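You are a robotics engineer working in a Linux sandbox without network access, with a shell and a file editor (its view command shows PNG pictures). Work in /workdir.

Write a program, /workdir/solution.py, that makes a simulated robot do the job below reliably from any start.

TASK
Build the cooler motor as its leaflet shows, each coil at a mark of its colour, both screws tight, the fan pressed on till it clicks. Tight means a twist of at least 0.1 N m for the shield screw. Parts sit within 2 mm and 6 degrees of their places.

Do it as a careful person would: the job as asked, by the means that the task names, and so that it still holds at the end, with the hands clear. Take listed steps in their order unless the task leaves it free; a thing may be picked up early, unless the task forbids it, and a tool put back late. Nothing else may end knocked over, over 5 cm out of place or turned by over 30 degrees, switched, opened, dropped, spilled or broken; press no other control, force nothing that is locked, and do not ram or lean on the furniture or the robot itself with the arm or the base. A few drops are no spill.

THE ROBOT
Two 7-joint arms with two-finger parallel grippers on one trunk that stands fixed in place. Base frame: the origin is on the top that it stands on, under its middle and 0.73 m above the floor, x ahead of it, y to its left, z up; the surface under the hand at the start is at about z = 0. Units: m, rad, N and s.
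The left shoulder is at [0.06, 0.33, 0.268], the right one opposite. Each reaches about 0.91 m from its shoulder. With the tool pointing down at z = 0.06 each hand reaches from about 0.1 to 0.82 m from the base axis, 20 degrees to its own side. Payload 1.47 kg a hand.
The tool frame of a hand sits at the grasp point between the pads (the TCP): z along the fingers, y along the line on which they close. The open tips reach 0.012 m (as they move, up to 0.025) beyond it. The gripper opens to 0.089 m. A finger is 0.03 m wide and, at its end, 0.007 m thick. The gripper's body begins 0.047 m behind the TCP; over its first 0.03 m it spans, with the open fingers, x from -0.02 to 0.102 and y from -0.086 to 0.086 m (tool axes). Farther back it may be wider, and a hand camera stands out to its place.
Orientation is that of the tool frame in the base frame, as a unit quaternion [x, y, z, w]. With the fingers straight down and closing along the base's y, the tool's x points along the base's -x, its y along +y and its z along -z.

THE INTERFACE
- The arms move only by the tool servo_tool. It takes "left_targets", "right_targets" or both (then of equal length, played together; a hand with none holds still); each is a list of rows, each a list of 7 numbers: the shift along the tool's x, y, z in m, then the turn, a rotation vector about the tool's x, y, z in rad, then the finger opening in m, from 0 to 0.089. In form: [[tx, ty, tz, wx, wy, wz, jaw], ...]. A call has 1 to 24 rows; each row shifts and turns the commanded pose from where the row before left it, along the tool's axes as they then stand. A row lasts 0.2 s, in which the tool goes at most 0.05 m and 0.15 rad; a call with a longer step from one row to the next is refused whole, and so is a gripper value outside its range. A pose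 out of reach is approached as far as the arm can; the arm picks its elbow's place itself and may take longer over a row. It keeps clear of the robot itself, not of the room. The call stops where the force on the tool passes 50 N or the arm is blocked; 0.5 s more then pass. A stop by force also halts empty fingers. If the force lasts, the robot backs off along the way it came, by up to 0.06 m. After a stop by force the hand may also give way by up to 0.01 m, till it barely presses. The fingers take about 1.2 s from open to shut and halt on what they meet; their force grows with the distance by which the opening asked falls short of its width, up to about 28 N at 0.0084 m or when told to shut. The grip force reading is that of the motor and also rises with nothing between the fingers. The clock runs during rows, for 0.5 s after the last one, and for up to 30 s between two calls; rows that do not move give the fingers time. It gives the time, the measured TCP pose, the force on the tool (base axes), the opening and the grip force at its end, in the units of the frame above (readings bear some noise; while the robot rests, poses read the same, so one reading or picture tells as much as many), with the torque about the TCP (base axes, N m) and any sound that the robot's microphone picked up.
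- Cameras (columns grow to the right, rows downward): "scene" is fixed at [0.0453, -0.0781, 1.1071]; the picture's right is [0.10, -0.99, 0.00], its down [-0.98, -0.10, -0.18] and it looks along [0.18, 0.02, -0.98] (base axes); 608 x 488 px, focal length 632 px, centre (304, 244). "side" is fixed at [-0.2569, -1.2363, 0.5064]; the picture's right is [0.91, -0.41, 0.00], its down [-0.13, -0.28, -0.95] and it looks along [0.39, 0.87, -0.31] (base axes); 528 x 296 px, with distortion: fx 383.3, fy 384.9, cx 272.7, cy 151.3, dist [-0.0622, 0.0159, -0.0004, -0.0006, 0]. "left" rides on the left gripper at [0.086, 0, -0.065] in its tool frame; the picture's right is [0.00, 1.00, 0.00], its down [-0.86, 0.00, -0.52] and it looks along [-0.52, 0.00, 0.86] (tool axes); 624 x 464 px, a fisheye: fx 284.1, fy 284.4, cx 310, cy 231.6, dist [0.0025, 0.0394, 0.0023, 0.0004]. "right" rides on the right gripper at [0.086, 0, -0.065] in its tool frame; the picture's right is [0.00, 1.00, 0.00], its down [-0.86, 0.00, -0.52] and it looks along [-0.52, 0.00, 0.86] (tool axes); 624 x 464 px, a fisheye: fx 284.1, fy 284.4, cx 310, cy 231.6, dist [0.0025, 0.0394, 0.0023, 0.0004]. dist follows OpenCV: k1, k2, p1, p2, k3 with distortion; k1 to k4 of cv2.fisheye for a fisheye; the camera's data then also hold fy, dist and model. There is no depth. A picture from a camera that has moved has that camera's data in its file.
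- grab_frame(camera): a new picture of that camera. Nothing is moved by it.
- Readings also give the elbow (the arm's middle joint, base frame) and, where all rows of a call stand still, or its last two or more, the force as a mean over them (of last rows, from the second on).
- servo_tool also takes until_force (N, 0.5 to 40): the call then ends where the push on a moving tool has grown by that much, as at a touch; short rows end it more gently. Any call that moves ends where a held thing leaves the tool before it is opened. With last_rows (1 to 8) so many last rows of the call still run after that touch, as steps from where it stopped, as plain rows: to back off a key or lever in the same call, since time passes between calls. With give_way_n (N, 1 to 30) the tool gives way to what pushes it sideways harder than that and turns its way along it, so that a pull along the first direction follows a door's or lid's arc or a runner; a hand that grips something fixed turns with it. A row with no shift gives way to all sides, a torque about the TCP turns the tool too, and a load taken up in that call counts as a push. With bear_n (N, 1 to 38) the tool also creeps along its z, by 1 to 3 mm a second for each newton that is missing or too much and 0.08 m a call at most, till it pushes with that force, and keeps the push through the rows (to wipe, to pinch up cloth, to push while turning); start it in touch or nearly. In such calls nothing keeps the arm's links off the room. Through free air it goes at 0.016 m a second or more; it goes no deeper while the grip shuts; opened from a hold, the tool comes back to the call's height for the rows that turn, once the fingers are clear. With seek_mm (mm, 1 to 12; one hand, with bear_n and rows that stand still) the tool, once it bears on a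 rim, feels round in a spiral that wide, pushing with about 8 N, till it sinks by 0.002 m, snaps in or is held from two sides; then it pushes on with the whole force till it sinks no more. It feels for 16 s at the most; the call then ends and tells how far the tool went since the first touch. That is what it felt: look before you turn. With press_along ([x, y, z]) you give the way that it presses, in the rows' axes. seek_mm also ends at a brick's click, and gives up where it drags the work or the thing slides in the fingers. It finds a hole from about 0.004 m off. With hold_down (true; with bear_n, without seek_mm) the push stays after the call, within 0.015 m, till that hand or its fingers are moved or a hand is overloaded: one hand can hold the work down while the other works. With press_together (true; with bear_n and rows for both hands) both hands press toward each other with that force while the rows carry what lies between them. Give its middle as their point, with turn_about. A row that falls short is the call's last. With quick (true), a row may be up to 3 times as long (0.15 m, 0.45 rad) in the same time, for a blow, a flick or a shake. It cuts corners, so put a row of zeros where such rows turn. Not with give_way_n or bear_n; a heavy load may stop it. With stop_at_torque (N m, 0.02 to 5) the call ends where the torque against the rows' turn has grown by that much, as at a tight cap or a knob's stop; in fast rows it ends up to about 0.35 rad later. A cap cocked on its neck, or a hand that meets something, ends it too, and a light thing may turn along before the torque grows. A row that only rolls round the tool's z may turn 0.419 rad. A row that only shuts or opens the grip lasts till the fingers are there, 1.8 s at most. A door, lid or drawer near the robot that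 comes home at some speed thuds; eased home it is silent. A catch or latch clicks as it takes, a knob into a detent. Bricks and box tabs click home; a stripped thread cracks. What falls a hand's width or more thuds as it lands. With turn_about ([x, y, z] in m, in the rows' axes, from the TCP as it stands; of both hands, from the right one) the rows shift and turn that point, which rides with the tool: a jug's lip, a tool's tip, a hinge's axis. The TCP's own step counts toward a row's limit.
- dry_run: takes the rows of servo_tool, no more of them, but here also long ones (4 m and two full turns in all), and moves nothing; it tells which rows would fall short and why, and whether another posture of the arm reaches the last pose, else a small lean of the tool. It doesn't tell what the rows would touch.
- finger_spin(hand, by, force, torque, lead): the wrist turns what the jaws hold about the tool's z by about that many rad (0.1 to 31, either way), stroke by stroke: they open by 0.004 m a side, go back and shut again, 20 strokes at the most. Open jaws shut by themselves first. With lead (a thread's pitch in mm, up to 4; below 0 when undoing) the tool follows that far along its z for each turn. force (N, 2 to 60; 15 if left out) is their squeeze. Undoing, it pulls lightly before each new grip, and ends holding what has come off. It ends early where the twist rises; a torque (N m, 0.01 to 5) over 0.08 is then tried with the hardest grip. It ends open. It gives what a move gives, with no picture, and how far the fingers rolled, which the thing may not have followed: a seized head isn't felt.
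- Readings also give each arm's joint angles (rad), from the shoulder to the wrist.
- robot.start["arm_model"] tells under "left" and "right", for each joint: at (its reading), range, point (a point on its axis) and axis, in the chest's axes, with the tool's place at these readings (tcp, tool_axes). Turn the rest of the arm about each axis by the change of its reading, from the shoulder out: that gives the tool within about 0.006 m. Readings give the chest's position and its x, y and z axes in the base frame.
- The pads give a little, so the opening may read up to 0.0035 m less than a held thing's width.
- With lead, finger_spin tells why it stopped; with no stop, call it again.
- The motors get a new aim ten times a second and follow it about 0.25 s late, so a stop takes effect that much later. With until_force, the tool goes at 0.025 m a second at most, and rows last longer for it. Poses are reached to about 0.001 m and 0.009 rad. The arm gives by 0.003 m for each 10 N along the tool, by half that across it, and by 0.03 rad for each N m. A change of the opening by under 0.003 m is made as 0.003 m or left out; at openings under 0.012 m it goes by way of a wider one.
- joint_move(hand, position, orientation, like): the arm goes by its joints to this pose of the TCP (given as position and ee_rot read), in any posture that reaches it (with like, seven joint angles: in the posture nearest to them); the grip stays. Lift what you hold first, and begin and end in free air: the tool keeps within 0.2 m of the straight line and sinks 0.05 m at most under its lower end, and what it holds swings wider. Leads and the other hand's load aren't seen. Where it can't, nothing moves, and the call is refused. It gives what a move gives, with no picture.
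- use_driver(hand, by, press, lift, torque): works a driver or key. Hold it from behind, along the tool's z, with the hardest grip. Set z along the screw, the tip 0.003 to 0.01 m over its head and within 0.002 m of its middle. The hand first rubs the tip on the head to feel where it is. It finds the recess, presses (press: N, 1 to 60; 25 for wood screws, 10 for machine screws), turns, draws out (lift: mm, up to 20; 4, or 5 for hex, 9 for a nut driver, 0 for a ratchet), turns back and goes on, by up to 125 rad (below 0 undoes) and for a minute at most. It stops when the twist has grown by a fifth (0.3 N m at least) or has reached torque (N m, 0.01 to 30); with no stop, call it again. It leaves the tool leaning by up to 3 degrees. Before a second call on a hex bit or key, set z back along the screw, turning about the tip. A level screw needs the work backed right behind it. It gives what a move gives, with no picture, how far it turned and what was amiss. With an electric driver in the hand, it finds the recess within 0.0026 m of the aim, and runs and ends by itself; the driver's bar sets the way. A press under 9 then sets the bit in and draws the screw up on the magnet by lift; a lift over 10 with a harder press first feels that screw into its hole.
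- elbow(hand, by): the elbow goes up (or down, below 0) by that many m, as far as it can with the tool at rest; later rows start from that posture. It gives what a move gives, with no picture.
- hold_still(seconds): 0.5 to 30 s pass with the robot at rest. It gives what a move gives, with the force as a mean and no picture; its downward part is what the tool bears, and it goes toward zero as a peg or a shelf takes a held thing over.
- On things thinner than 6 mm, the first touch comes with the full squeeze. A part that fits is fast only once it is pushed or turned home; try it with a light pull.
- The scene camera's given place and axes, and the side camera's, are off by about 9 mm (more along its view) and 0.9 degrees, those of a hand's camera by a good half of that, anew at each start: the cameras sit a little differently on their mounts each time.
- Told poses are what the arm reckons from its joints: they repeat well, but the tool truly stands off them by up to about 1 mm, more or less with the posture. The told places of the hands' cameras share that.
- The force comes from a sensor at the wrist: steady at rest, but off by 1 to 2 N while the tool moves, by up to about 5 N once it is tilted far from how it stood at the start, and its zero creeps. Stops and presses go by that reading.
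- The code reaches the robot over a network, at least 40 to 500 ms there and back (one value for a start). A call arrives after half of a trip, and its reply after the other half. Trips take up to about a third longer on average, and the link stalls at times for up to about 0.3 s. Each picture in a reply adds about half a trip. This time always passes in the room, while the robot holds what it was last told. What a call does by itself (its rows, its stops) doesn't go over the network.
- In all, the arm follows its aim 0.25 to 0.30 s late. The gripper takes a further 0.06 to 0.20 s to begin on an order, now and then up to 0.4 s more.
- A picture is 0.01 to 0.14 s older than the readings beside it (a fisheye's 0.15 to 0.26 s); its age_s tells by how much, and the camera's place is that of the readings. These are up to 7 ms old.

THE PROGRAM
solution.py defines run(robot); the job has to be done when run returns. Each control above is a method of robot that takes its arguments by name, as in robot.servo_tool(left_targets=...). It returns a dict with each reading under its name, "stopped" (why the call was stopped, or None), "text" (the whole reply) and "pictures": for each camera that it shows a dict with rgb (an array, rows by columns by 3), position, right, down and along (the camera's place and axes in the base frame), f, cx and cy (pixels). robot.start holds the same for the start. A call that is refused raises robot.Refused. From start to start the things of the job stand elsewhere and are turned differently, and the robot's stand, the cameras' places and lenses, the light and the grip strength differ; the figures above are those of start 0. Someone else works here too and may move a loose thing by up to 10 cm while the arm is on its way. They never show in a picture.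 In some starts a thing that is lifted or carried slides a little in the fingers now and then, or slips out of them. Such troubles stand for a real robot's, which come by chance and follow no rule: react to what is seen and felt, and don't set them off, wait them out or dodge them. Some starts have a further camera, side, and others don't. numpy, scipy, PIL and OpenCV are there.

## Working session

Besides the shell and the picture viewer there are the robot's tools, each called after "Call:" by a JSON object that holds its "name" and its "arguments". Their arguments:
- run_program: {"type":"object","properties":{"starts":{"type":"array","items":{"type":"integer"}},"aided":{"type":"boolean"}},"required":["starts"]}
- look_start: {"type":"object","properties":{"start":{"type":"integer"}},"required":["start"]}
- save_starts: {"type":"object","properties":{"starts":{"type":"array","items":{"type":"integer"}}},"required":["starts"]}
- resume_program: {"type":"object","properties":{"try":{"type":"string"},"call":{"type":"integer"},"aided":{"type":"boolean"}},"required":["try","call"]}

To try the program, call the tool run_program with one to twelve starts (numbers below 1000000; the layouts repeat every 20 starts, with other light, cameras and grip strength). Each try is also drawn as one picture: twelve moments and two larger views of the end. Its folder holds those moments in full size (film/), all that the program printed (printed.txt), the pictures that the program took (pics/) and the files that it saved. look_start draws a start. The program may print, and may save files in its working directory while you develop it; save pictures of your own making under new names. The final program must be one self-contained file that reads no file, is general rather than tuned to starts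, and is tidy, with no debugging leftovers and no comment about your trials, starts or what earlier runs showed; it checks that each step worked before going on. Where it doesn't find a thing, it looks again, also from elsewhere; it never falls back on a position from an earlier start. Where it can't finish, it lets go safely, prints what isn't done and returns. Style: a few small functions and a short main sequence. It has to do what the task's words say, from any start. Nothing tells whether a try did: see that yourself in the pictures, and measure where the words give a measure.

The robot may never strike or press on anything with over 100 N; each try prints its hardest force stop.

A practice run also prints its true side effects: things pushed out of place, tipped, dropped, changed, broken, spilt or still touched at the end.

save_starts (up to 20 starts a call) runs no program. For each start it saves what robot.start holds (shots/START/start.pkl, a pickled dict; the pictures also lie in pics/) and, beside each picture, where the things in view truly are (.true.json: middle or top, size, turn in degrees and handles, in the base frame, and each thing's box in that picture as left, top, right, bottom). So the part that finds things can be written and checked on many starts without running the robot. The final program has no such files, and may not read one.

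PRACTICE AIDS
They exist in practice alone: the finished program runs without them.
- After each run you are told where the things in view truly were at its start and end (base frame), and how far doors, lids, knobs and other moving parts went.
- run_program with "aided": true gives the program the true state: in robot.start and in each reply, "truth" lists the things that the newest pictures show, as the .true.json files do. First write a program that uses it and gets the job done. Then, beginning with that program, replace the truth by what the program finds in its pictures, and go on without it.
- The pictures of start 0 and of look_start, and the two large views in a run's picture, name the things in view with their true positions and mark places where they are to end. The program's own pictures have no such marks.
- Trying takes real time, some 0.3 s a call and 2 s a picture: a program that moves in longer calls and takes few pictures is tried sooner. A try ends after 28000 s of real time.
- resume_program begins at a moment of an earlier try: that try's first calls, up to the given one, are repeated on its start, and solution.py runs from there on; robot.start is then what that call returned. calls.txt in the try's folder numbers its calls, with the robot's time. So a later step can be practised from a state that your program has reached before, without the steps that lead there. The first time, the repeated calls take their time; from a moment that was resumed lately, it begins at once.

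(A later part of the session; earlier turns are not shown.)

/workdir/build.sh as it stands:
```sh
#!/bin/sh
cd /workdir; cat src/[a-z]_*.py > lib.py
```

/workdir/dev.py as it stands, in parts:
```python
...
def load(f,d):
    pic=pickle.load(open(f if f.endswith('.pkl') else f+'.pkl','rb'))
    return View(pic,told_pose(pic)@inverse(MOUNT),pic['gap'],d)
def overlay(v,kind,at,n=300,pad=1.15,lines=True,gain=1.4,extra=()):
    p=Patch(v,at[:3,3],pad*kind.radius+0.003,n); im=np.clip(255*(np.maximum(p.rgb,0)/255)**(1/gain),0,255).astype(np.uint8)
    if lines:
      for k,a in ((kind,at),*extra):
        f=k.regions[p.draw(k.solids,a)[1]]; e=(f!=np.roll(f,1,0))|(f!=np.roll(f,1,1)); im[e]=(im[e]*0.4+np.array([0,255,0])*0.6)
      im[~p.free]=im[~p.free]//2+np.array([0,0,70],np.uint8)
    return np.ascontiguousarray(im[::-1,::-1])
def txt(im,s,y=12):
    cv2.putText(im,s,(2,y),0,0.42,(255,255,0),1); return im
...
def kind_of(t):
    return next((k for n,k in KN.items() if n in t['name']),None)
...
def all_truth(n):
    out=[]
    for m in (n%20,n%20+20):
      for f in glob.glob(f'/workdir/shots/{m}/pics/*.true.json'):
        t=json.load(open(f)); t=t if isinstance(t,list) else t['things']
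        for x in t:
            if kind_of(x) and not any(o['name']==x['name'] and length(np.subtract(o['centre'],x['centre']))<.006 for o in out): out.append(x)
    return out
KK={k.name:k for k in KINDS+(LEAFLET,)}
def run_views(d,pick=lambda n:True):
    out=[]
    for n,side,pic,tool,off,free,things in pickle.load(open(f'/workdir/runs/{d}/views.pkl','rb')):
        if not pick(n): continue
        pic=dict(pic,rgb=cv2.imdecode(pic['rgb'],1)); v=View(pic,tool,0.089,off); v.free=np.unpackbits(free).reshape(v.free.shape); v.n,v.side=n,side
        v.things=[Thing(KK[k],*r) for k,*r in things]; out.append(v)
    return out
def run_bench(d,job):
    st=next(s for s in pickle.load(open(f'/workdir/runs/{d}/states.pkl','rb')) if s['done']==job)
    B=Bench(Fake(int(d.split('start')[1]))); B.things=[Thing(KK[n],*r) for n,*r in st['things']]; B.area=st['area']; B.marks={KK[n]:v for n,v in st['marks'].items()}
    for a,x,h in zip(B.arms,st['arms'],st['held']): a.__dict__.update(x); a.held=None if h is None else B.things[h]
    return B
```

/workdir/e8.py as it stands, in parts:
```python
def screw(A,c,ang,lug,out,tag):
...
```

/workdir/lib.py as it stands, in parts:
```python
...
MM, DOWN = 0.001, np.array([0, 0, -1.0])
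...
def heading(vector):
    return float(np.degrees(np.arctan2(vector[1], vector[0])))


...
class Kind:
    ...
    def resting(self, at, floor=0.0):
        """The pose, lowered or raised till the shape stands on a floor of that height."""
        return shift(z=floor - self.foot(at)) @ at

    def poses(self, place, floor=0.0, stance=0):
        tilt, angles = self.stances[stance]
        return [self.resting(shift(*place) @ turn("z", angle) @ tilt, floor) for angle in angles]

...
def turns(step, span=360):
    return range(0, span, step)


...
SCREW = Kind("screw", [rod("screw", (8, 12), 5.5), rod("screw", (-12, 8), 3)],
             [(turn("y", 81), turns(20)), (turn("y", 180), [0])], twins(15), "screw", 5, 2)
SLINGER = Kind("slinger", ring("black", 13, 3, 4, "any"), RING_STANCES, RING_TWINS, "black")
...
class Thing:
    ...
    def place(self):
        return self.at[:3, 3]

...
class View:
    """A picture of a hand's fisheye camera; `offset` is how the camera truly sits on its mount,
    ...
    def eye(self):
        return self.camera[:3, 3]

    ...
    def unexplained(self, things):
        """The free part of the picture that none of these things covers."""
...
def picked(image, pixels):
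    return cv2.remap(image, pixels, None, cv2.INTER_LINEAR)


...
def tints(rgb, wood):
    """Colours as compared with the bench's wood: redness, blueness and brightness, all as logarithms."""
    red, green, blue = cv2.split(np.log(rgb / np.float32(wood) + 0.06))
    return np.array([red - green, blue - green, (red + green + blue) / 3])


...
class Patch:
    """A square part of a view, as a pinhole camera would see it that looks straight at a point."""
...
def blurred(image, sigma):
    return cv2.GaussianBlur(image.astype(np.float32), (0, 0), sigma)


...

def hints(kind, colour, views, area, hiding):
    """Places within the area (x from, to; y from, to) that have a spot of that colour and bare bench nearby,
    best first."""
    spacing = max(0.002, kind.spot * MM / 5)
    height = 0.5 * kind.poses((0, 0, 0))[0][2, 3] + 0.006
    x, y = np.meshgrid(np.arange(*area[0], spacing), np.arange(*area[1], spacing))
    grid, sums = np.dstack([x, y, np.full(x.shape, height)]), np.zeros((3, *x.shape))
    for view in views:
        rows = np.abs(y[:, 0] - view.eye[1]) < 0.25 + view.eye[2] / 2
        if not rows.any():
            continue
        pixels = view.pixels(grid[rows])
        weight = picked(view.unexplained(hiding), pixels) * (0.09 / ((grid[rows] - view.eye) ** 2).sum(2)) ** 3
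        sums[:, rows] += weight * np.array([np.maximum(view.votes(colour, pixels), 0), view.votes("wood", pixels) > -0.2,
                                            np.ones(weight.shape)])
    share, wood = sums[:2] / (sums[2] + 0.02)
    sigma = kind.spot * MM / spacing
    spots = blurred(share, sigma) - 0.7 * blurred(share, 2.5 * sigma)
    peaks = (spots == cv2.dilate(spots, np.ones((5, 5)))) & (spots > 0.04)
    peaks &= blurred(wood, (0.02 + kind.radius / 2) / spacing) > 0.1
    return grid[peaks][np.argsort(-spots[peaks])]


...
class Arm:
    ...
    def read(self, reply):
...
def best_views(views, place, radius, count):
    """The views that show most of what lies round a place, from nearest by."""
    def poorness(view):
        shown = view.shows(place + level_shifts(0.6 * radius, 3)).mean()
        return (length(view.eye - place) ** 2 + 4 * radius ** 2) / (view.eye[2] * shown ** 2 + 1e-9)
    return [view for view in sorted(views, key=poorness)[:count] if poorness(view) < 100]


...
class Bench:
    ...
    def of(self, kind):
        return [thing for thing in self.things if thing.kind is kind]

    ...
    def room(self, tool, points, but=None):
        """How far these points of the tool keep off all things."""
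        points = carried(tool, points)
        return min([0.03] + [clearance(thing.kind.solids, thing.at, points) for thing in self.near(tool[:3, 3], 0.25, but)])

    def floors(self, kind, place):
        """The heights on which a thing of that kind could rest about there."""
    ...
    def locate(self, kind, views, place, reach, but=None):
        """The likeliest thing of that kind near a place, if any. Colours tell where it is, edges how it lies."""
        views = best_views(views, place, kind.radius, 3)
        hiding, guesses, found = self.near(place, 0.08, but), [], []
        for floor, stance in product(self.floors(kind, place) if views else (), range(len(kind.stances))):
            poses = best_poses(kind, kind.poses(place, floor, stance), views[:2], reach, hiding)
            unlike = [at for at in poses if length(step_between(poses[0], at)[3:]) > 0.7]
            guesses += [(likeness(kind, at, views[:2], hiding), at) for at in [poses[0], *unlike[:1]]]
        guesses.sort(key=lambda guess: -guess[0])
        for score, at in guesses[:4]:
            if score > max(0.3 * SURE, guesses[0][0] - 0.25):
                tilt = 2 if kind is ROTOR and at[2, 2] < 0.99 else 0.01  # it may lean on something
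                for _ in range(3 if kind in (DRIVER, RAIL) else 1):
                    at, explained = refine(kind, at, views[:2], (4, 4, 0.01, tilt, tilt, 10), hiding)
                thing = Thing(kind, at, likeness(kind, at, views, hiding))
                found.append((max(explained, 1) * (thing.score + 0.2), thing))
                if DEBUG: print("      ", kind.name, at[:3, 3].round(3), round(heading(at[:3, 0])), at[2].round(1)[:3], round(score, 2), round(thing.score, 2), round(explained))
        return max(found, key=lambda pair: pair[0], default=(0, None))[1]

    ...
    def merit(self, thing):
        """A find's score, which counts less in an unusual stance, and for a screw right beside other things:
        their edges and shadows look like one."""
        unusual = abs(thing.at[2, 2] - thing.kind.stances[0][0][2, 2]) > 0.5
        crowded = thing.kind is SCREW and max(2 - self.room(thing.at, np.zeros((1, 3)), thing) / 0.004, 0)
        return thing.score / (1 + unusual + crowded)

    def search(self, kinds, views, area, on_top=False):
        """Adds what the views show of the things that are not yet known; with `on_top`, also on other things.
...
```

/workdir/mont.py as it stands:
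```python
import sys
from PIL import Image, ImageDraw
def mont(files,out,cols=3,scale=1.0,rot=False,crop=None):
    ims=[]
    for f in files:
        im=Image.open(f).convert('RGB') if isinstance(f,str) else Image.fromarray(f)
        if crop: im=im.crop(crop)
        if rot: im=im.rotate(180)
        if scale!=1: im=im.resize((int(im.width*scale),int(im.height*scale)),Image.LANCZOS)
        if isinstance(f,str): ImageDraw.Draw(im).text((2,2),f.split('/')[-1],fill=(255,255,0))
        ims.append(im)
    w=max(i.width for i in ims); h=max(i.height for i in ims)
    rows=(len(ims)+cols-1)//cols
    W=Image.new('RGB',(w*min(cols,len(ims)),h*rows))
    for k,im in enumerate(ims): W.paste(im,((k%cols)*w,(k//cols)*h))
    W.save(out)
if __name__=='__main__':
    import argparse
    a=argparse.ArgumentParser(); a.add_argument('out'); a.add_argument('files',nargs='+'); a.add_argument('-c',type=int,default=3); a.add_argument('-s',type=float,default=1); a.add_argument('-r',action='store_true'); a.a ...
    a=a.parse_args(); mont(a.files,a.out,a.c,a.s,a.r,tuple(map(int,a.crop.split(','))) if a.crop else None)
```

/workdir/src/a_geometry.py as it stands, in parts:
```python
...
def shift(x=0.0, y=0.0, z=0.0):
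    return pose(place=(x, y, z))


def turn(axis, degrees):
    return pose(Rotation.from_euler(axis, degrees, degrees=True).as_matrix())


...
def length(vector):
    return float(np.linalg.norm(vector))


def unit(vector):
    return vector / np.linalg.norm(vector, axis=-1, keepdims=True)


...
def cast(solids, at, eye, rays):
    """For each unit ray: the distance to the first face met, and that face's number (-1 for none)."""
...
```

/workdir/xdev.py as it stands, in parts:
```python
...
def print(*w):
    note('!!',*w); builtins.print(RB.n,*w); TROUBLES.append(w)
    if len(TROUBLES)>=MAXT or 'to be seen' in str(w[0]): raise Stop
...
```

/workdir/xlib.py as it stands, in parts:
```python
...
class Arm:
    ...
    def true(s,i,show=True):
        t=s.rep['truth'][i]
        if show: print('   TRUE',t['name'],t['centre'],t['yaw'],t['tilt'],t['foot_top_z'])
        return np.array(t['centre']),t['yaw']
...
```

```bash
cd /workdir; cat dev.py t41.py t48.py | cut -c1-260
```

```text
from lib import *
import pickle, time
from mont import mont
np.set_printoptions(precision=4,suppress=True,linewidth=170)
MOUNT=pose(Rotation.from_euler('zxy',[90,0,-31.1],degrees=True).as_matrix(),(0.086,0,-0.0645))
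D2={'l':np.array([-.0012,-.0023,.0079,-.0034,.0035,.0039]),'r':np.array([-.0025,-.0034,-.0027,-.007,-.0047,.009])}
def load(f,d):
    pic=pickle.load(open(f if f.endswith('.pkl') else f+'.pkl','rb'))
    return View(pic,told_pose(pic)@inverse(MOUNT),pic['gap'],d)
def overlay(v,kind,at,n=300,pad=1.15,lines=True,gain=1.4,extra=()):
    p=Patch(v,at[:3,3],pad*kind.radius+0.003,n); im=np.clip(255*(np.maximum(p.rgb,0)/255)**(1/gain),0,255).astype(np.uint8)
    if lines:
      for k,a in ((kind,at),*extra):
        f=k.regions[p.draw(k.solids,a)[1]]; e=(f!=np.roll(f,1,0))|(f!=np.roll(f,1,1)); im[e]=(im[e]*0.4+np.array([0,255,0])*0.6)
      im[~p.free]=im[~p.free]//2+np.array([0,0,70],np.uint8)
    return np.ascontiguousarray(im[::-1,::-1])
def txt(im,s,y=12):
    cv2.putText(im,s,(2,y),0,0.42,(255,255,0),1); return im
KN={'washer':WASHER,'bearing':BEARING,'red pole':RED_COIL,'yellow pole':YELLOW_COIL,'rotor spacer':SPACER,'cage rotor':ROTOR,'motor shield':SHIELD,'shield screw':SCREW,'slinger':SLINGER,'fan':FAN,'screwdriver':DRIVER,'frame':HOUSING,'leaflet':LEAFLET}
def kind_of(t):
    return next((k for n,k in KN.items() if n in t['name']),None)
def true_pose(t):
    k=kind_of(t); y=t['yaw']
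    if k in (SHIELD,HOUSING,LEAFLET): y+=90
    at=shift(*t['centre'])@turn('z',y)
    if k is DRIVER: at=at@k.stances[0][0]
    return at
def dataset(d):
    data,truth,model=pickle.load(open(f'runs/{d}/data.pkl','rb')); return data,truth
def views_of(data,off):
    return [View(pic,told_pose(pic)@inverse(MOUNT),gap,off[side]) for tag,side,pic,tool,gap,tr in data]
class Fake:
    def __init__(s,n): s.start=pickle.load(open(f'/workdir/shots/{n%40}/start.pkl','rb'))
def survey_of(d):
    n=int(d.split('start')[1]); B=Bench(Fake(n)); data,off,things=pickle.load(open(f'runs/{d}/survey.pkl','rb')); vs=[]
    for side,pic,tool,q,q2,gap in data:
        A=B.arms[side=='right']; O=B.other(A); A.angles,O.angles=q,q2; O.tool=O.chain(q2[None])[0][0]
        vs.append(View(pic,tool,gap,off[side],A.links(False)+O.links(True))); vs[-1].side=side
    return B,vs,things
def masked(v):
    im=v.rgb.astype(np.uint8).copy(); im[v.free==0]=im[v.free==0]//2+np.array([0,0,90],np.uint8); return im
import json,glob
def all_truth(n):
    out=[]
    for m in (n%20,n%20+20):
      for f in glob.glob(f'/workdir/shots/{m}/pics/*.true.json'):
        t=json.load(open(f)); t=t if isinstance(t,list) else t['things']
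        for x in t:
            if kind_of(x) and not any(o['name']==x['name'] and length(np.subtract(o['centre'],x['centre']))<.006 for o in out): out.append(x)
    return out
KK={k.name:k for k in KINDS+(LEAFLET,)}
def run_views(d,pick=lambda n:True):
    out=[]
    for n,side,pic,tool,off,free,things in pickle.load(open(f'/workdir/runs/{d}/views.pkl','rb')):
        if not pick(n): continue
        pic=dict(pic,rgb=cv2.imdecode(pic['rgb'],1)); v=View(pic,tool,0.089,off); v.free=np.unpackbits(free).reshape(v.free.shape); v.n,v.side=n,side
        v.things=[Thing(KK[k],*r) for k,*r in things]; out.append(v)
    return out
def run_bench(d,job):
    st=next(s for s in pickle.load(open(f'/workdir/runs/{d}/states.pkl','rb')) if s['done']==job)
    B=Bench(Fake(int(d.split('start')[1]))); B.things=[Thing(KK[n],*r) for n,*r in st['things']]; B.area=st['area']; B.marks={KK[n]:v for n,v in st['marks'].items()}
    for a,x,h in zip(B.arms,st['arms'],st['held']): a.__dict__.update(x); a.held=None if h is None else B.things[h]
    return B
from dev import *
import lib,sys
lib.DEBUG=True; lib.note=lambda *a: None
def replay(d,job,ns,kind,place):
    B=run_bench(d,job); V=run_views(d,lambda n:n in ns); B.things=V[-1].things
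    th=min(B.of(kind),key=lambda t:length(t.place[:2]-place)); print(d,ns,th.place,[v.n for v in V])
    f=B.locate(kind,V,th.place,.012,th); hid=B.near(th.place,.08,th)
    print('found',f and (f.place,f.score,[round(likeness(kind,f.at,[v],hid),2) for v in V]),[t.kind.name for t in hid])
    return B,V,th,f
if __name__=='__main__':
    B,V,th,f=replay('029_start10',5,(264,267),RED_COIL,(.103,.206))
    for v in V:
        j=Judge(RED_COIL,v,th.place,B.near(th.place,.08,th)); print(j.tally(th.at,np.zeros((1,3))).ravel(), v.wood)
    cv2.imwrite('v/a.jpg',np.hstack([masked(v) for v in V])[...,::-1])
# survey replay against truth
from dev import *
import lib,sys
LOG=[]; lib.note=lambda *a: LOG.append(a)
for d in sys.argv[1:]:
    n=int(d.split('start')[1]); st=next(s for s in pickle.load(open(f'runs/{d}/states.pkl','rb')) if s['done']==1)
    B=run_bench(d,1); V=run_views(d,lambda k:0<k<=st['n']); 
    for v in V: v.offset=B.arms[v.side=='right'].offset
    B.things=[t for t in B.things if t.kind in (HOUSING,LEAFLET)]; t0=time.time(); LOG.clear(); B.search(KINDS,V,B.area)
    T=all_truth(n); out=[]
    for th in B.things:
        c=[t for t in T if kind_of(t) is th.kind]
        if c:
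            e=min(length(th.place-t['centre']) for t in c)*1e3
            if e>3.5 or th.score<.35 or th.kind in (SPACER,BEARING): out.append(f'{th.kind.name} {th.place[:2].round(2)} e{e:.0f} s{th.score:.2f}')
        elif th.kind not in (HOUSING,LEAFLET,RAIL,BLOCK): out.append(f'({th.kind.name[:3]} {th.score:.2f})')
    print(d,round(time.time()-t0),'missing',[k.name for k in KINDS if len(B.of(k))<k.count],out,[l for l in LOG if l[1]=='other'],flush=True)
```

```bash
cd /workdir; cat > t52.py <<'E'
# collect screw confirm views: (run, n, view, true centre)
from dev import *
import re,sys,glob
out=[]
for d in ['032_start%d'%s for s in (1,9,11,12,15,19)]+['031_start0','030_start0']:
    L=open(f'runs/{d}/log.txt').read().split('\n'); 
    for i,l in enumerate(L):
        m=re.match(r'\s*(\d+) confirm screw',l)
        if m and 'true-est' in L[i+1]:
            out.append((d,int(m[1]),L[i+1][:120]))
print(len(out)); 
for o in out[:12]: print(o)
E
python t52.py; python - <<'E'
import json,glob
t=json.load(open(glob.glob('/workdir/shots/1/pics/*scene.true.json')[0])); t=t if isinstance(t,list) else t['things']
for x in t:
    if 'screw' in x['name']: print(x)
E
```

```text
84
('032_start1', 464, ' 464       true-est [-23.6 146.5  -8. ] yaw -55.0 -76 tilt 81')
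('032_start1', 467, ' 467       true-est [ 1.  -2.  -0.8] yaw -55.0 -2 tilt 81')
('032_start1', 470, ' 470       true-est [ 1.  -1.  -0.8] yaw -55.0 6 tilt 81')
('032_start1', 496, ' 496       true-est [-176.5  350.4   43.2] yaw 76.0 -161 tilt 0')
('032_start1', 499, ' 499       true-est [-174.2  350.2   43.2] yaw 76.0 -66 tilt 0')
('032_start1', 502, ' 502       true-est [-175.7  353.1   43.2] yaw 76.0 -141 tilt 0')
('032_start1', 505, ' 505       true-est [-177.   351.8   43.2] yaw 76.0 -167 tilt 0')
('032_start1', 507, ' 507       true-est [-178.6  358.2   36. ] yaw 76.0 -79 tilt 0')
('032_start1', 510, ' 510       true-est [-177.5  351.7   43.2] yaw 76.0 -166 tilt 0')
('032_start1', 513, ' 513       true-est [-178.4  352.9   43.2] yaw 76.0 118 tilt 0')
('032_start1', 516, ' 516       true-est [-177.7  351.6   43.2] yaw 76.0 117 tilt 0')
('032_start9', 540, ' 540       true-est [-49.7 -43.9  -0.8] yaw -16.0 147 tilt 81')
{'name': 'shield screw', 'centre': [0.506, -0.334, 0.004], 'size': [0.011, 0.011, 0.024], 'yaw': -55.0, 'tilt': 81, 'foot_top_z': [-0.004, 0.012], 'box': [459, 185, 466, 197]}
```

```bash
cd /workdir; cat > t52.py <<'E'
# collect screw confirm views into one cache
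from dev import *
import re,sys,glob
out=[]
for d in ['032_start%d'%s for s in (1,9,11,12,15,19)]+['031_start0']:
    L=open(f'runs/{d}/log.txt').read().split('\n'); ns=[int(m[1]) for l in L for m in [re.match(r'\s*(\d+) confirm screw',l)] if m]
    raw=[r for r in pickle.load(open(f'/workdir/runs/{d}/views.pkl','rb')) if r[0] in ns]
    for r in raw: out.append((d,r))
pickle.dump(out,open('screws.pkl','wb')); print(len(out))
E
python t52.py; cat > t53.py <<'E'
from dev import *
def sv():
    for d,(n,side,pic,tool,off,free,things) in pickle.load(open('screws.pkl','rb')):
        pic=dict(pic,rgb=cv2.imdecode(pic['rgb'],1)); v=View(pic,tool,0.089,off); v.free=np.unpackbits(free).reshape(v.free.shape); v.n,v.side,v.d=n,side,d
        v.things=[Thing(KK[k],*r) for k,*r in things]; 
        v.th=min((t for t in v.things if t.kind is SCREW and not t.fitted),key=lambda t:length(t.place[:2]-v.tool[:2,3])*.3+length(t.place[:2]-v.eye[:2])); yield v
if __name__=='__main__':
    ims=[]
    for v in sv():
        im=overlay(v,SCREW,v.th.at,n=130,pad=1.6,lines=False); ims.append(txt(im,f'{v.d[9:]}:{v.n} {length(v.eye-v.th.place)*100:.0f}'))
    ims+=[ims[0]*0]*(-len(ims)%12)
    cv2.imwrite('v/a.jpg',np.vstack([np.hstack(ims[i:i+12]) for i in range(0,len(ims),12)])[...,::-1])
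E
python t53.py
```

```text
80
```

View /workdir/v/a.jpg

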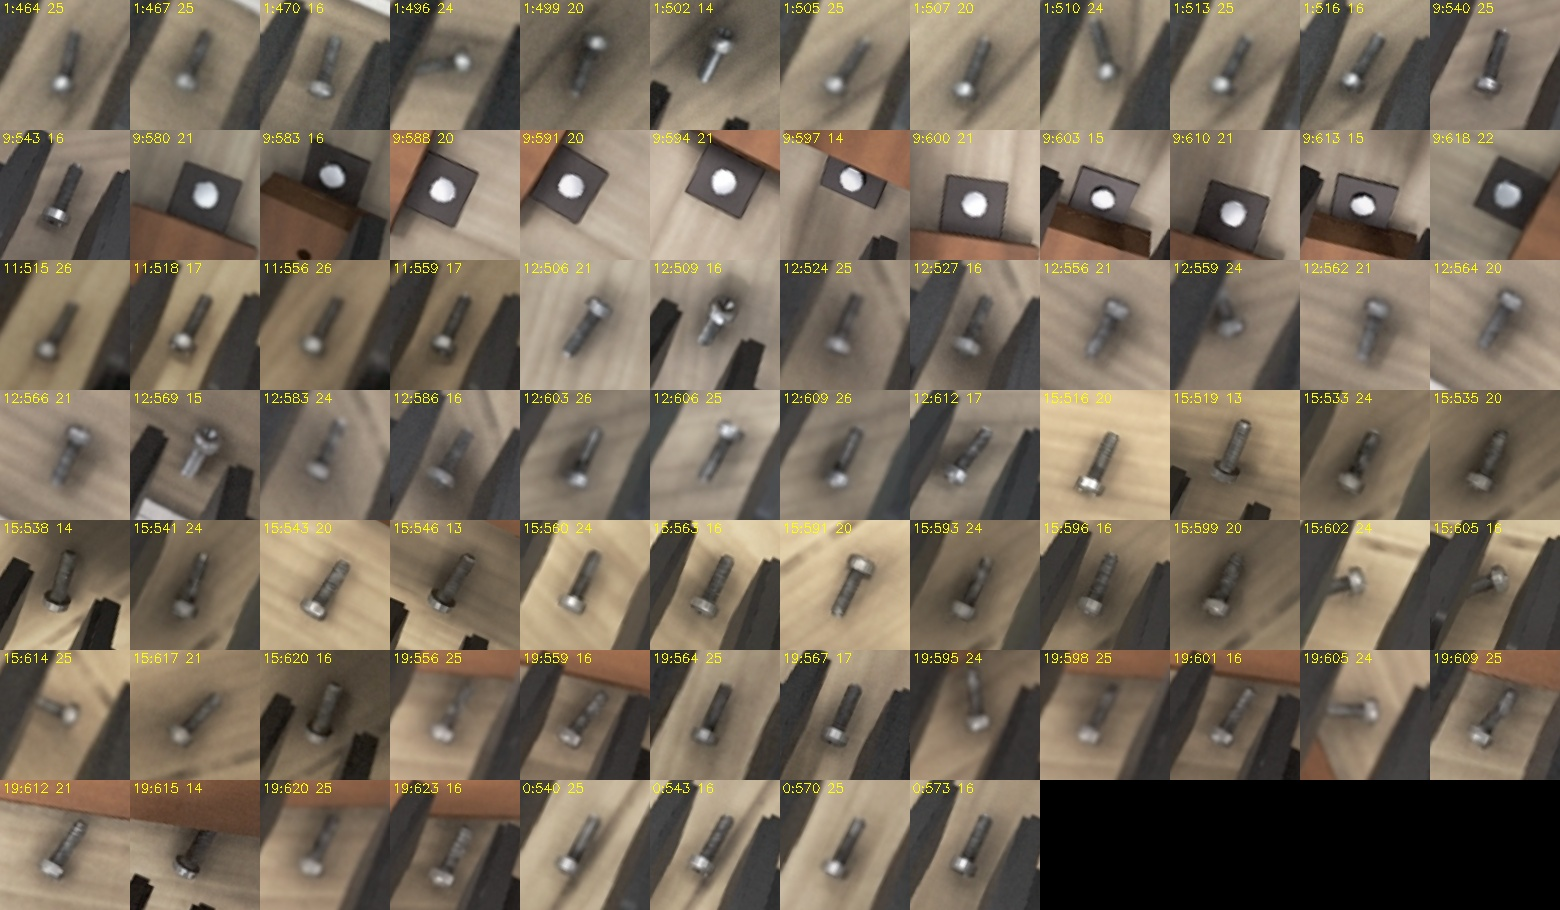

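```bash
cd /workdir; cat > t54.py <<'E'
from t53 import *
ims=[]
for i,v in enumerate(sv()):
    if i%3 or (v.d.endswith('t9') and v.n>560): continue
    p=Patch(v,v.th.place,.024,96); L=np.log(np.maximum(p.rgb,1)+4); L-=np.median(L[p.free],0)
    a=np.clip(128+300*(L[...,2]-L[...,0]),0,255); b=np.clip(128+130*L.mean(2),0,255)
    ims.append(np.hstack([np.clip(p.rgb*1.3,0,255),np.dstack([a]*3),np.dstack([b]*3)]).astype(np.uint8)[::-1])
ims+=[ims[0]*0]*(-len(ims)%5)
cv2.imwrite('v/a.jpg',np.vstack([np.hstack(ims[i:i+5]) for i in range(0,len(ims),5)])[...,::-1])
E
python t54.py
```

```text
(no output)
```

View /workdir/v/a.jpg

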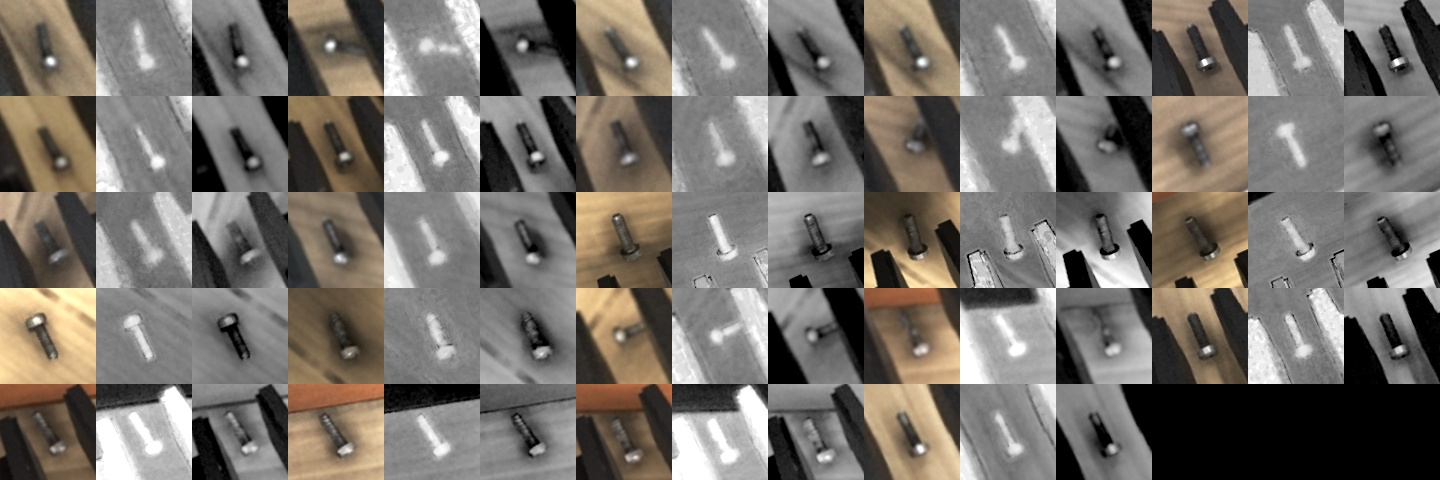

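```bash
cd /workdir; cat > t55.py <<'E'
from t53 import *
def screw_pose(views, place, floor, reach, hiding):
    """(correlation, pose) of the screw near a place whose outline best matches what is greyer there than the ground."""
    step, rim = 0.0005, 38
    count = int(reach / step)
    side = np.arange(-count - rim, count + rim + 1) * step
    plane = np.dstack([*np.meshgrid(place[0] + side, place[1] + side), np.full((len(side),) * 2, floor + 0.005)])
    inner, maps = plane[2 * 0 + count:len(side) - count, count:len(side) - count].reshape(-1, 3), []
    for view in views:
        pixels = view.pixels(plane)
        free = picked(view.unexplained(hiding), pixels) > 0
        tint = np.dstack(tints(picked(np.float32(view.rgb), pixels), view.wood)[:2])
        if free.mean() > 0.1:
            ground = np.median(tint[free], axis=0)
            way = np.array([-0.1, 0.22]) - ground
            grey = np.clip((tint - ground) @ way / (way @ way), -0.2, 1.2)
            maps.append((view, [np.float32(free * grey ** power) for power in range(3)]))
    best = 0, 0, None
    for stance,(tilt, angles) in enumerate(SCREW.stances):
      for angle in (range(0,360,10) if stance==0 else [0]):
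        at = SCREW.resting(shift(*place) @ turn("z", angle) @ tilt, floor)
        sums = np.zeros((3, 2 * count + 1, 2 * count + 1))
        for view, (free, grey, grey2) in maps:
            distance = length(view.eye - place)
            shape = (cast(SCREW.solids, at, view.eye, unit(inner - view.eye))[1] >= 0).reshape(2 * rim + 1, -1)
            window = cv2.dilate(np.float32(shape), cv2.getStructuringElement(cv2.MORPH_ELLIPSE, (19, 19)))
            shape = blurred(shape, 1.2 * distance / view.focal[0] / step)
            n, g, gg, s, ss, gs = (cv2.matchTemplate(*pair, cv2.TM_CCORR) for pair in (
                (free, window), (grey, window), (grey2, window), (free, shape), (free, shape ** 2), (grey, shape)))
            sums += np.array([gs - g * s / (n + 1), ss - s * s / (n + 1), gg - g * g / (n + 1)]) * (0.2 / distance) ** 2
        gain = sums[0] / np.sqrt(sums[1] + 30)
        row, column = np.unravel_index(gain.argmax(), gain.shape)
        R.append((stance,angle,gain.max()))
        if gain.max() > best[0]:
            best = gain.max(), gain.max() / np.sqrt(sums[2, row, column] + 10), shift((column - count) * step, (row - count) * step) @ at
    return best[1:]
R=[]
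if __name__=='__main__':
    ims=[]; t0=time.time()
    for v in sv():
        R.clear(); hid=[t for t in v.things if t is not v.th and t.score and length(t.place[:2]-v.th.place[:2])<t.kind.radius+.08]
        c,at=screw_pose([v],v.th.place*(1,1,0),0,.012,hid)
        if at is None: at=v.th.at
        b=max(R,key=lambda r:r[2]); fl=max(r[2] for r in R if r[0]==0 and abs((r[1]-b[1]+180)%360-180)>90); stn=R[-1][2]
        im=overlay(v,SCREW,at,n=130,pad=1.6); txt(im,f'{c:.2f} f{fl/(b[2]+1e-9):.2f} s{stn/(b[2]+1e-9):.2f}',126); ims.append(txt(im,f'{v.d[9:]}:{v.n}'))
    print(time.time()-t0)
    ims+=[ims[0]*0]*(-len(ims)%12)
    cv2.imwrite('v/a.jpg',np.vstack([np.hstack(ims[i:i+12]) for i in range(0,len(ims),12)])[...,::-1])
E
python t55.py
```

```text
23.75652813911438
```

View /workdir/v/a.jpg

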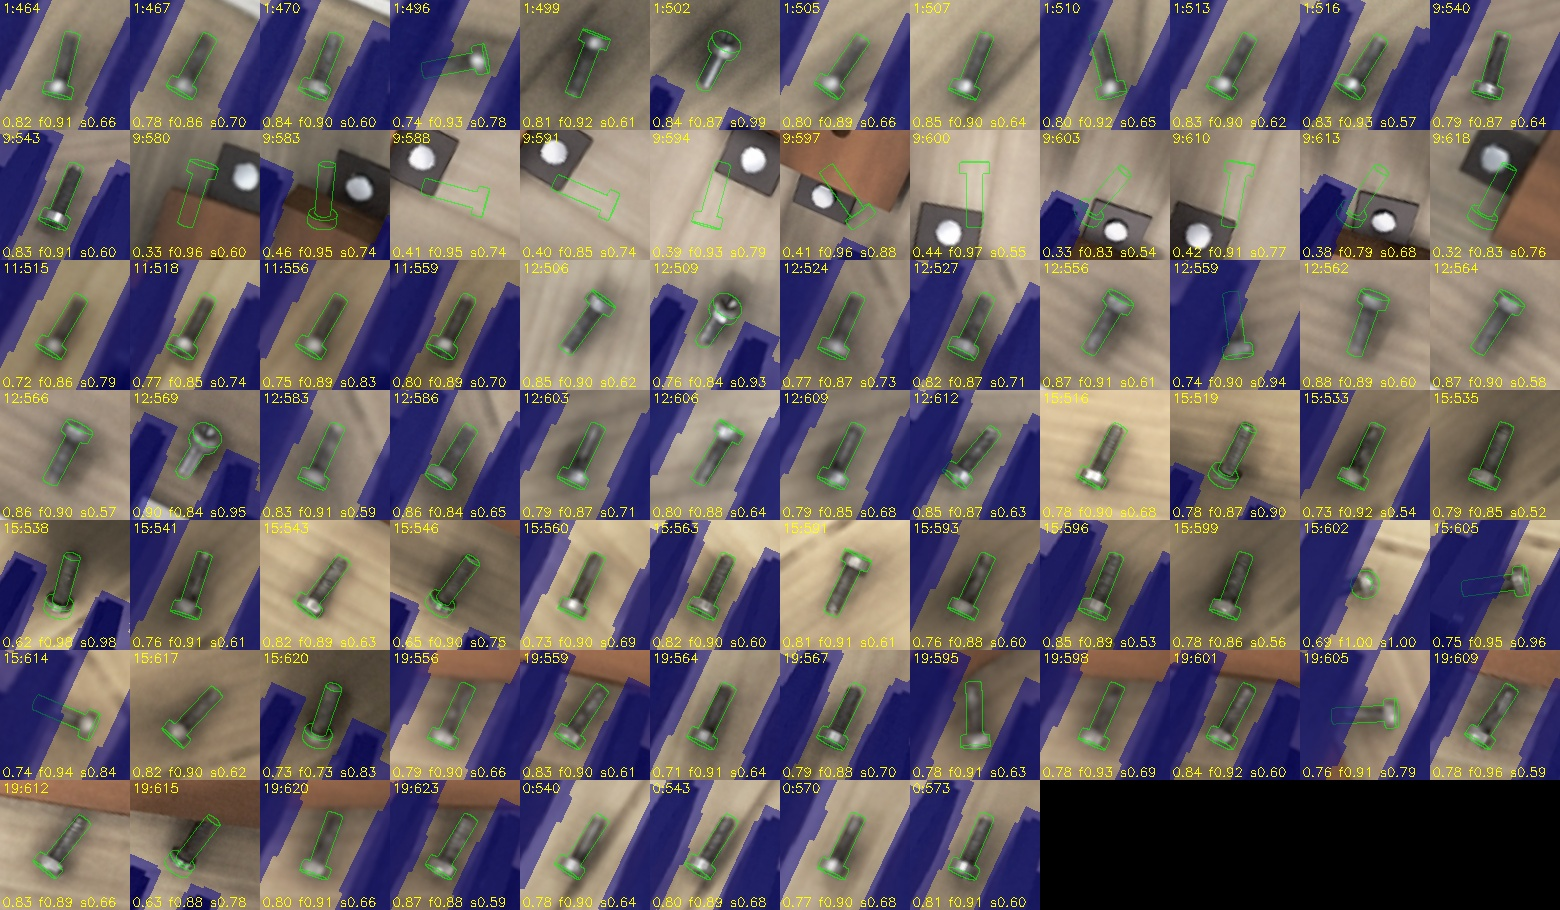

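```bash
cd /workdir; python - <<'E'
import re
p='src/c_vision.py'; s=open(p).read()
new='''def greyness(view, points, hiding):
    """Where the view shows a level grid of points, and how much greyer it is there than the ground (0 to 1)."""
    pixels = view.pixels(points)
    free = picked(view.unexplained(hiding), pixels) > 0
    tint = np.dstack(tints(picked(np.float32(view.rgb), pixels), view.wood)[:2])
    ground = np.median(tint[free], axis=0) if free.any() else 0
    way = np.array([-0.1, 0.22]) - ground
    return free, np.clip((tint - ground) @ way / (way @ way + 0.002), -0.2, 1.2)


def screw_near(views, place, floor, reach, hiding):
    """The screw whose outline best matches what is grey near a place; shadows and grain leave no trace in that."""
    step, rim, count = 0.5 * MM, 38, int(reach / (0.5 * MM))
    side = np.arange(-count - rim, count + rim + 1) * step
    plane = np.dstack([*np.meshgrid(place[0] + side, place[1] + side), np.full((len(side),) * 2, floor + 0.005)])
    maps = [[np.float32(free * grey ** power) for power in range(3)] for view in views
            for free, grey in [greyness(view, plane, hiding)]]
    best = -np.inf, None
    for at, odds in [(at, 1 - 0.1 * stance) for stance in (0, 1) for at in SCREW.poses(place, floor, stance)]:
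        sums = 0
        for view, (free, grey, squared) in zip(views, maps):
            rays, distance = unit(plane[count:-count, count:-count] - view.eye).reshape(-1, 3), length(view.eye - place)
            shape = np.float32(cast(SCREW.solids, at, view.eye, rays)[1] >= 0).reshape(2 * rim + 1, -1)
            window = cv2.dilate(shape, cv2.getStructuringElement(cv2.MORPH_ELLIPSE, (19, 19)))
            shape = blurred(shape, 1.2 * distance / view.focal[0] / step)
            n, g, gg, s, ss, gs = (cv2.matchTemplate(*pair, cv2.TM_CCORR) for pair in (
                (free, window), (grey, window), (squared, window), (free, shape), (free, shape ** 2), (grey, shape)))
            sums += (np.array([gs, ss, gg]) - np.array([g * s, s * s, g * g]) / (n + 1)) * (0.2 / distance) ** 2
        gain = sums[0] / np.sqrt(sums[1] + 30)
        row, column = np.unravel_index(gain.argmax(), gain.shape)
        if odds * gain.max() > best[0]:
            score = gain.max() / np.sqrt(sums[2, row, column] + 10) - 0.3
            best = odds * gain.max(), Thing(SCREW, shift(side[rim + column], side[rim + row]) @ at, score)
    return best[1]


def hints('''
s=s.replace("def hints(",new,1); open(p,'w').write(s)
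p='src/b_things.py'; s=open(p).read()
s=s.replace('[(turn("y", 81), turns(20)), (turn("y", 180), [0])]','[(turn("y", 81), turns(9)), (turn("y", 180), [0])]'); open(p,'w').write(s)
p='src/e_bench.py'; s=open(p).read()
s=s.replace('''        for floor, stance in product(self.floors(kind, place) if views else (), range(len(kind.stances))):
''','''        floors = self.floors(kind, place) if views else ()
        if kind is SCREW:
            screws = [screw_near(views, place, floor, max(reach, 0.01), hiding) for floor in floors]
            return max(screws, key=lambda screw: screw.score, default=None)
        for floor, stance in product(floors, range(len(kind.stances))):
''')
s=s.replace('''        """A find's score, which counts less in an unusual stance, and for a screw right beside other things:
        their edges and shadows look like one."""
        unusual = abs(thing.at[2, 2] - thing.kind.stances[0][0][2, 2]) > 0.5
        crowded = thing.kind is SCREW and max(2 - self.room(thing.at, np.zeros((1, 3)), thing) / 0.004, 0)
        return thing.score / (1 + unusual + crowded)''','''        """A find's score, which counts less in an unusual stance."""
        return thing.score / (1 + (abs(thing.at[2, 2] - thing.kind.stances[0][0][2, 2]) > 0.5))''')
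open(p,'w').write(s)
E
./build.sh; cat > t56.py <<'E'
# survey replay for screws only
from dev import *
import lib,sys
LOG=[]; lib.note=lambda *a: LOG.append(a)
for d in sys.argv[1:]:
    n=int(d.split('start')[1]); st=next(s for s in pickle.load(open(f'runs/{d}/states.pkl','rb')) if s['done']==1)
    B=run_bench(d,1); V=run_views(d,lambda k:0<k<=st['n']); 
    for v in V: v.offset=B.arms[v.side=='right'].offset
    B.things=[t for t in B.things if t.kind is not SCREW]; t0=time.time(); LOG.clear(); B.search([SCREW],V,B.area)
    T=[t for t in all_truth(n) if kind_of(t) is SCREW]
    print(d,round(time.time()-t0),[(round(min([length(th.place-t['centre']) for t in T]+[9])*1e3,1),round(heading(th.at[:3,0])),round(th.score,2)) for th in B.of(SCREW)],len(T),[float(x[2]) for l in LOG for x in l[3]],flush=True)
E
(python t56.py 032_start{1,3,4,6,8,9,11,12,14,15} > o1.txt 2>&1 &  python t56.py 032_start{17,19} 029_start{0,2,5,7,10,13,16,18} > o2.txt 2>&1; wait); cut -c1-220 o1.txt o2.txt
```

```text
032_start1 15 [(142.1, -72, np.float32(0.46)), (343.3, 81, np.float32(0.38))] 1 [0.46000000834465027, 0.33000001311302185, 0.3799999952316284, 0.36000001430511475, -0.029999999329447746, -0.029999999329447746, -0.1599999
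032_start3 16 [(185.0, -36, np.float32(0.49)), (1.5, 135, np.float32(0.42))] 1 [0.41999998688697815, 0.49000000953674316, 0.38999998569488525, -0.029999999329447746, 0.029999999329447746, -0.019999999552965164, 0.0099999
032_start4 13 [(1.0, 171, np.float32(0.56)), (59.7, -99, np.float32(0.47))] 1 [0.5600000023841858, 0.4399999976158142, 0.4699999988079071, 0.019999999552965164, 0.3700000047683716, 0.10000000149011612, -0.029999999329447
032_start6 12 [(268.3, -72, np.float32(0.52)), (1.0, -153, np.float32(0.42))] 1 [0.5199999809265137, 0.41999998688697815, 0.09000000357627869, -0.05000000074505806, -0.0, 0.09000000357627869, 0.20000000298023224, -0.0599
032_start8 14 [(0.9, 36, np.float32(0.46)), (464.4, 81, np.float32(0.41))] 1 [0.46000000834465027, 0.4099999964237213, 0.4099999964237213, 0.12999999523162842, 0.029999999329447746, 0.05999999865889549, 0.039999999105930
032_start9 10 [(1.1, 99, np.float32(0.52)), (67.0, -36, np.float32(0.48))] 1 [0.47999998927116394, 0.5199999809265137, 0.23999999463558197, 0.28999999165534973, 0.3199999928474426, 0.25999999046325684, 0.1299999952316284
032_start11 10 [(228.0, -72, np.float32(0.42)), (1.3, -90, np.float32(0.41))] 1 [0.41999998688697815, 0.4099999964237213, -0.0, 0.15000000596046448, -0.15000000596046448, 0.019999999552965164, -0.11999999731779099, 0.090
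032_start12 3 [(212.3, 180, np.float32(0.54)), (1.7, 72, np.float32(0.54))] 1 [0.5400000214576721, 0.5400000214576721]
032_start14 13 [(1.6, -27, np.float32(0.5)), (266.5, -9, np.float32(0.38))] 1 [0.5, 0.3799999952316284, -0.019999999552965164, 0.05999999865889549, -0.05000000074505806, -0.05000000074505806, -0.03999999910593033, 0.0199
032_start15 3 [(3.2, -18, np.float32(0.53)), (125.6, 171, np.float32(0.52))] 1 [0.5199999809265137, 0.5299999713897705]
032_start17 4 [(0.9, 135, np.float32(0.52)), (83.3, -171, np.float32(0.52))] 1 [0.5199999809265137, 0.5199999809265137]
032_start19 13 [(1.2, -99, np.float32(0.48)), (149.7, 153, np.float32(0.44))] 1 [0.4399999976158142, 0.47999998927116394, 0.25, 0.23000000417232513, -0.10000000149011612, 0.20999999344348907, -0.11999999731779099, -0.109
029_start0 4 [(2.1, -90, np.float32(0.52)), (186.0, -99, np.float32(0.51))] 1 [0.5199999809265137, 0.5099999904632568]
029_start2 13 [(1.2, -27, np.float32(0.51)), (118.5, 45, np.float32(0.48))] 1 [0.47999998927116394, 0.5099999904632568, 0.25999999046325684, -0.009999999776482582, -0.07999999821186066, 0.07999999821186066, 0.07000000029
029_start5 12 [(1.5, -144, np.float32(0.48)), (137.0, 162, np.float32(0.45))] 1 [0.47999998927116394, 0.4000000059604645, 0.44999998807907104, 0.4000000059604645, 0.10000000149011612, -0.05000000074505806, 0.050000000745
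029_start7 3 [(1.9, 162, np.float32(0.53)), (99.6, -126, np.float32(0.5))] 1 [0.5299999713897705, 0.5]
029_start10 4 [(134.8, -153, np.float32(0.53)), (2.5, -63, np.float32(0.51))] 1 [0.5299999713897705, 0.5099999904632568]
029_start13 3 [(156.9, 180, np.float32(0.54)), (1.1, -135, np.float32(0.54))] 1 [0.5400000214576721, 0.5400000214576721]
029_start16 5 [(0.9, 117, np.float32(0.55)), (125.2, 99, np.float32(0.54))] 1 [-0.019999999552965164, 0.5400000214576721, 0.38999998569488525, 0.550000011920929]
029_start18 4 [(140.5, 72, np.float32(0.51)), (2.4, 72, np.float32(0.5))] 1 [0.5, 0.5099999904632568]
```

```bash
cd /workdir; cat > t57.py <<'E'
from dev import *
import lib,sys
lib.note=lambda *a: None
ims=[]
for d in sys.argv[2:]:
    n=int(d.split('start')[1]); st=next(s for s in pickle.load(open(f'runs/{d}/states.pkl','rb')) if s['done']==1)
    B=run_bench(d,1); V=run_views(d,lambda k:0<k<=st['n']); 
    for v in V: v.offset=B.arms[v.side=='right'].offset
    B.things=[t for t in B.things if t.kind is not SCREW]; F=[]; l=B.locate
    def loc(*a):
        t=l(*a); F.append(t); return t
    B.locate=loc; B.search([SCREW],V,B.area)
    for t in F:
        if t and t.score>.2:
            v=best_views(V,t.place,.012,1)[0]; im=overlay(v,SCREW,t.at,n=110,pad=2.4); txt(im,f'{t.place[0]:.3f} {t.place[1]:.3f}',106); ims.append(txt(im,f'{n} {t.score:.2f}'+('*' if t in B.things else '')))
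ims+=[ims[0]*0]*(-len(ims)%13)
cv2.imwrite(sys.argv[1],np.vstack([np.hstack(ims[i:i+13]) for i in range(0,len(ims),13)])[...,::-1])
E
(python t57.py v/b.png 032_start{1,3,4,8} &  python t57.py v/c.png 032_start{9,19} 029_start{2,5,16}; wait); python -c "
import cv2,numpy as np; cv2.imwrite('v/a.jpg',np.vstack([cv2.imread('v/b.png'),cv2.imread('v/c.png')]))"
```

```text
(no output)
```

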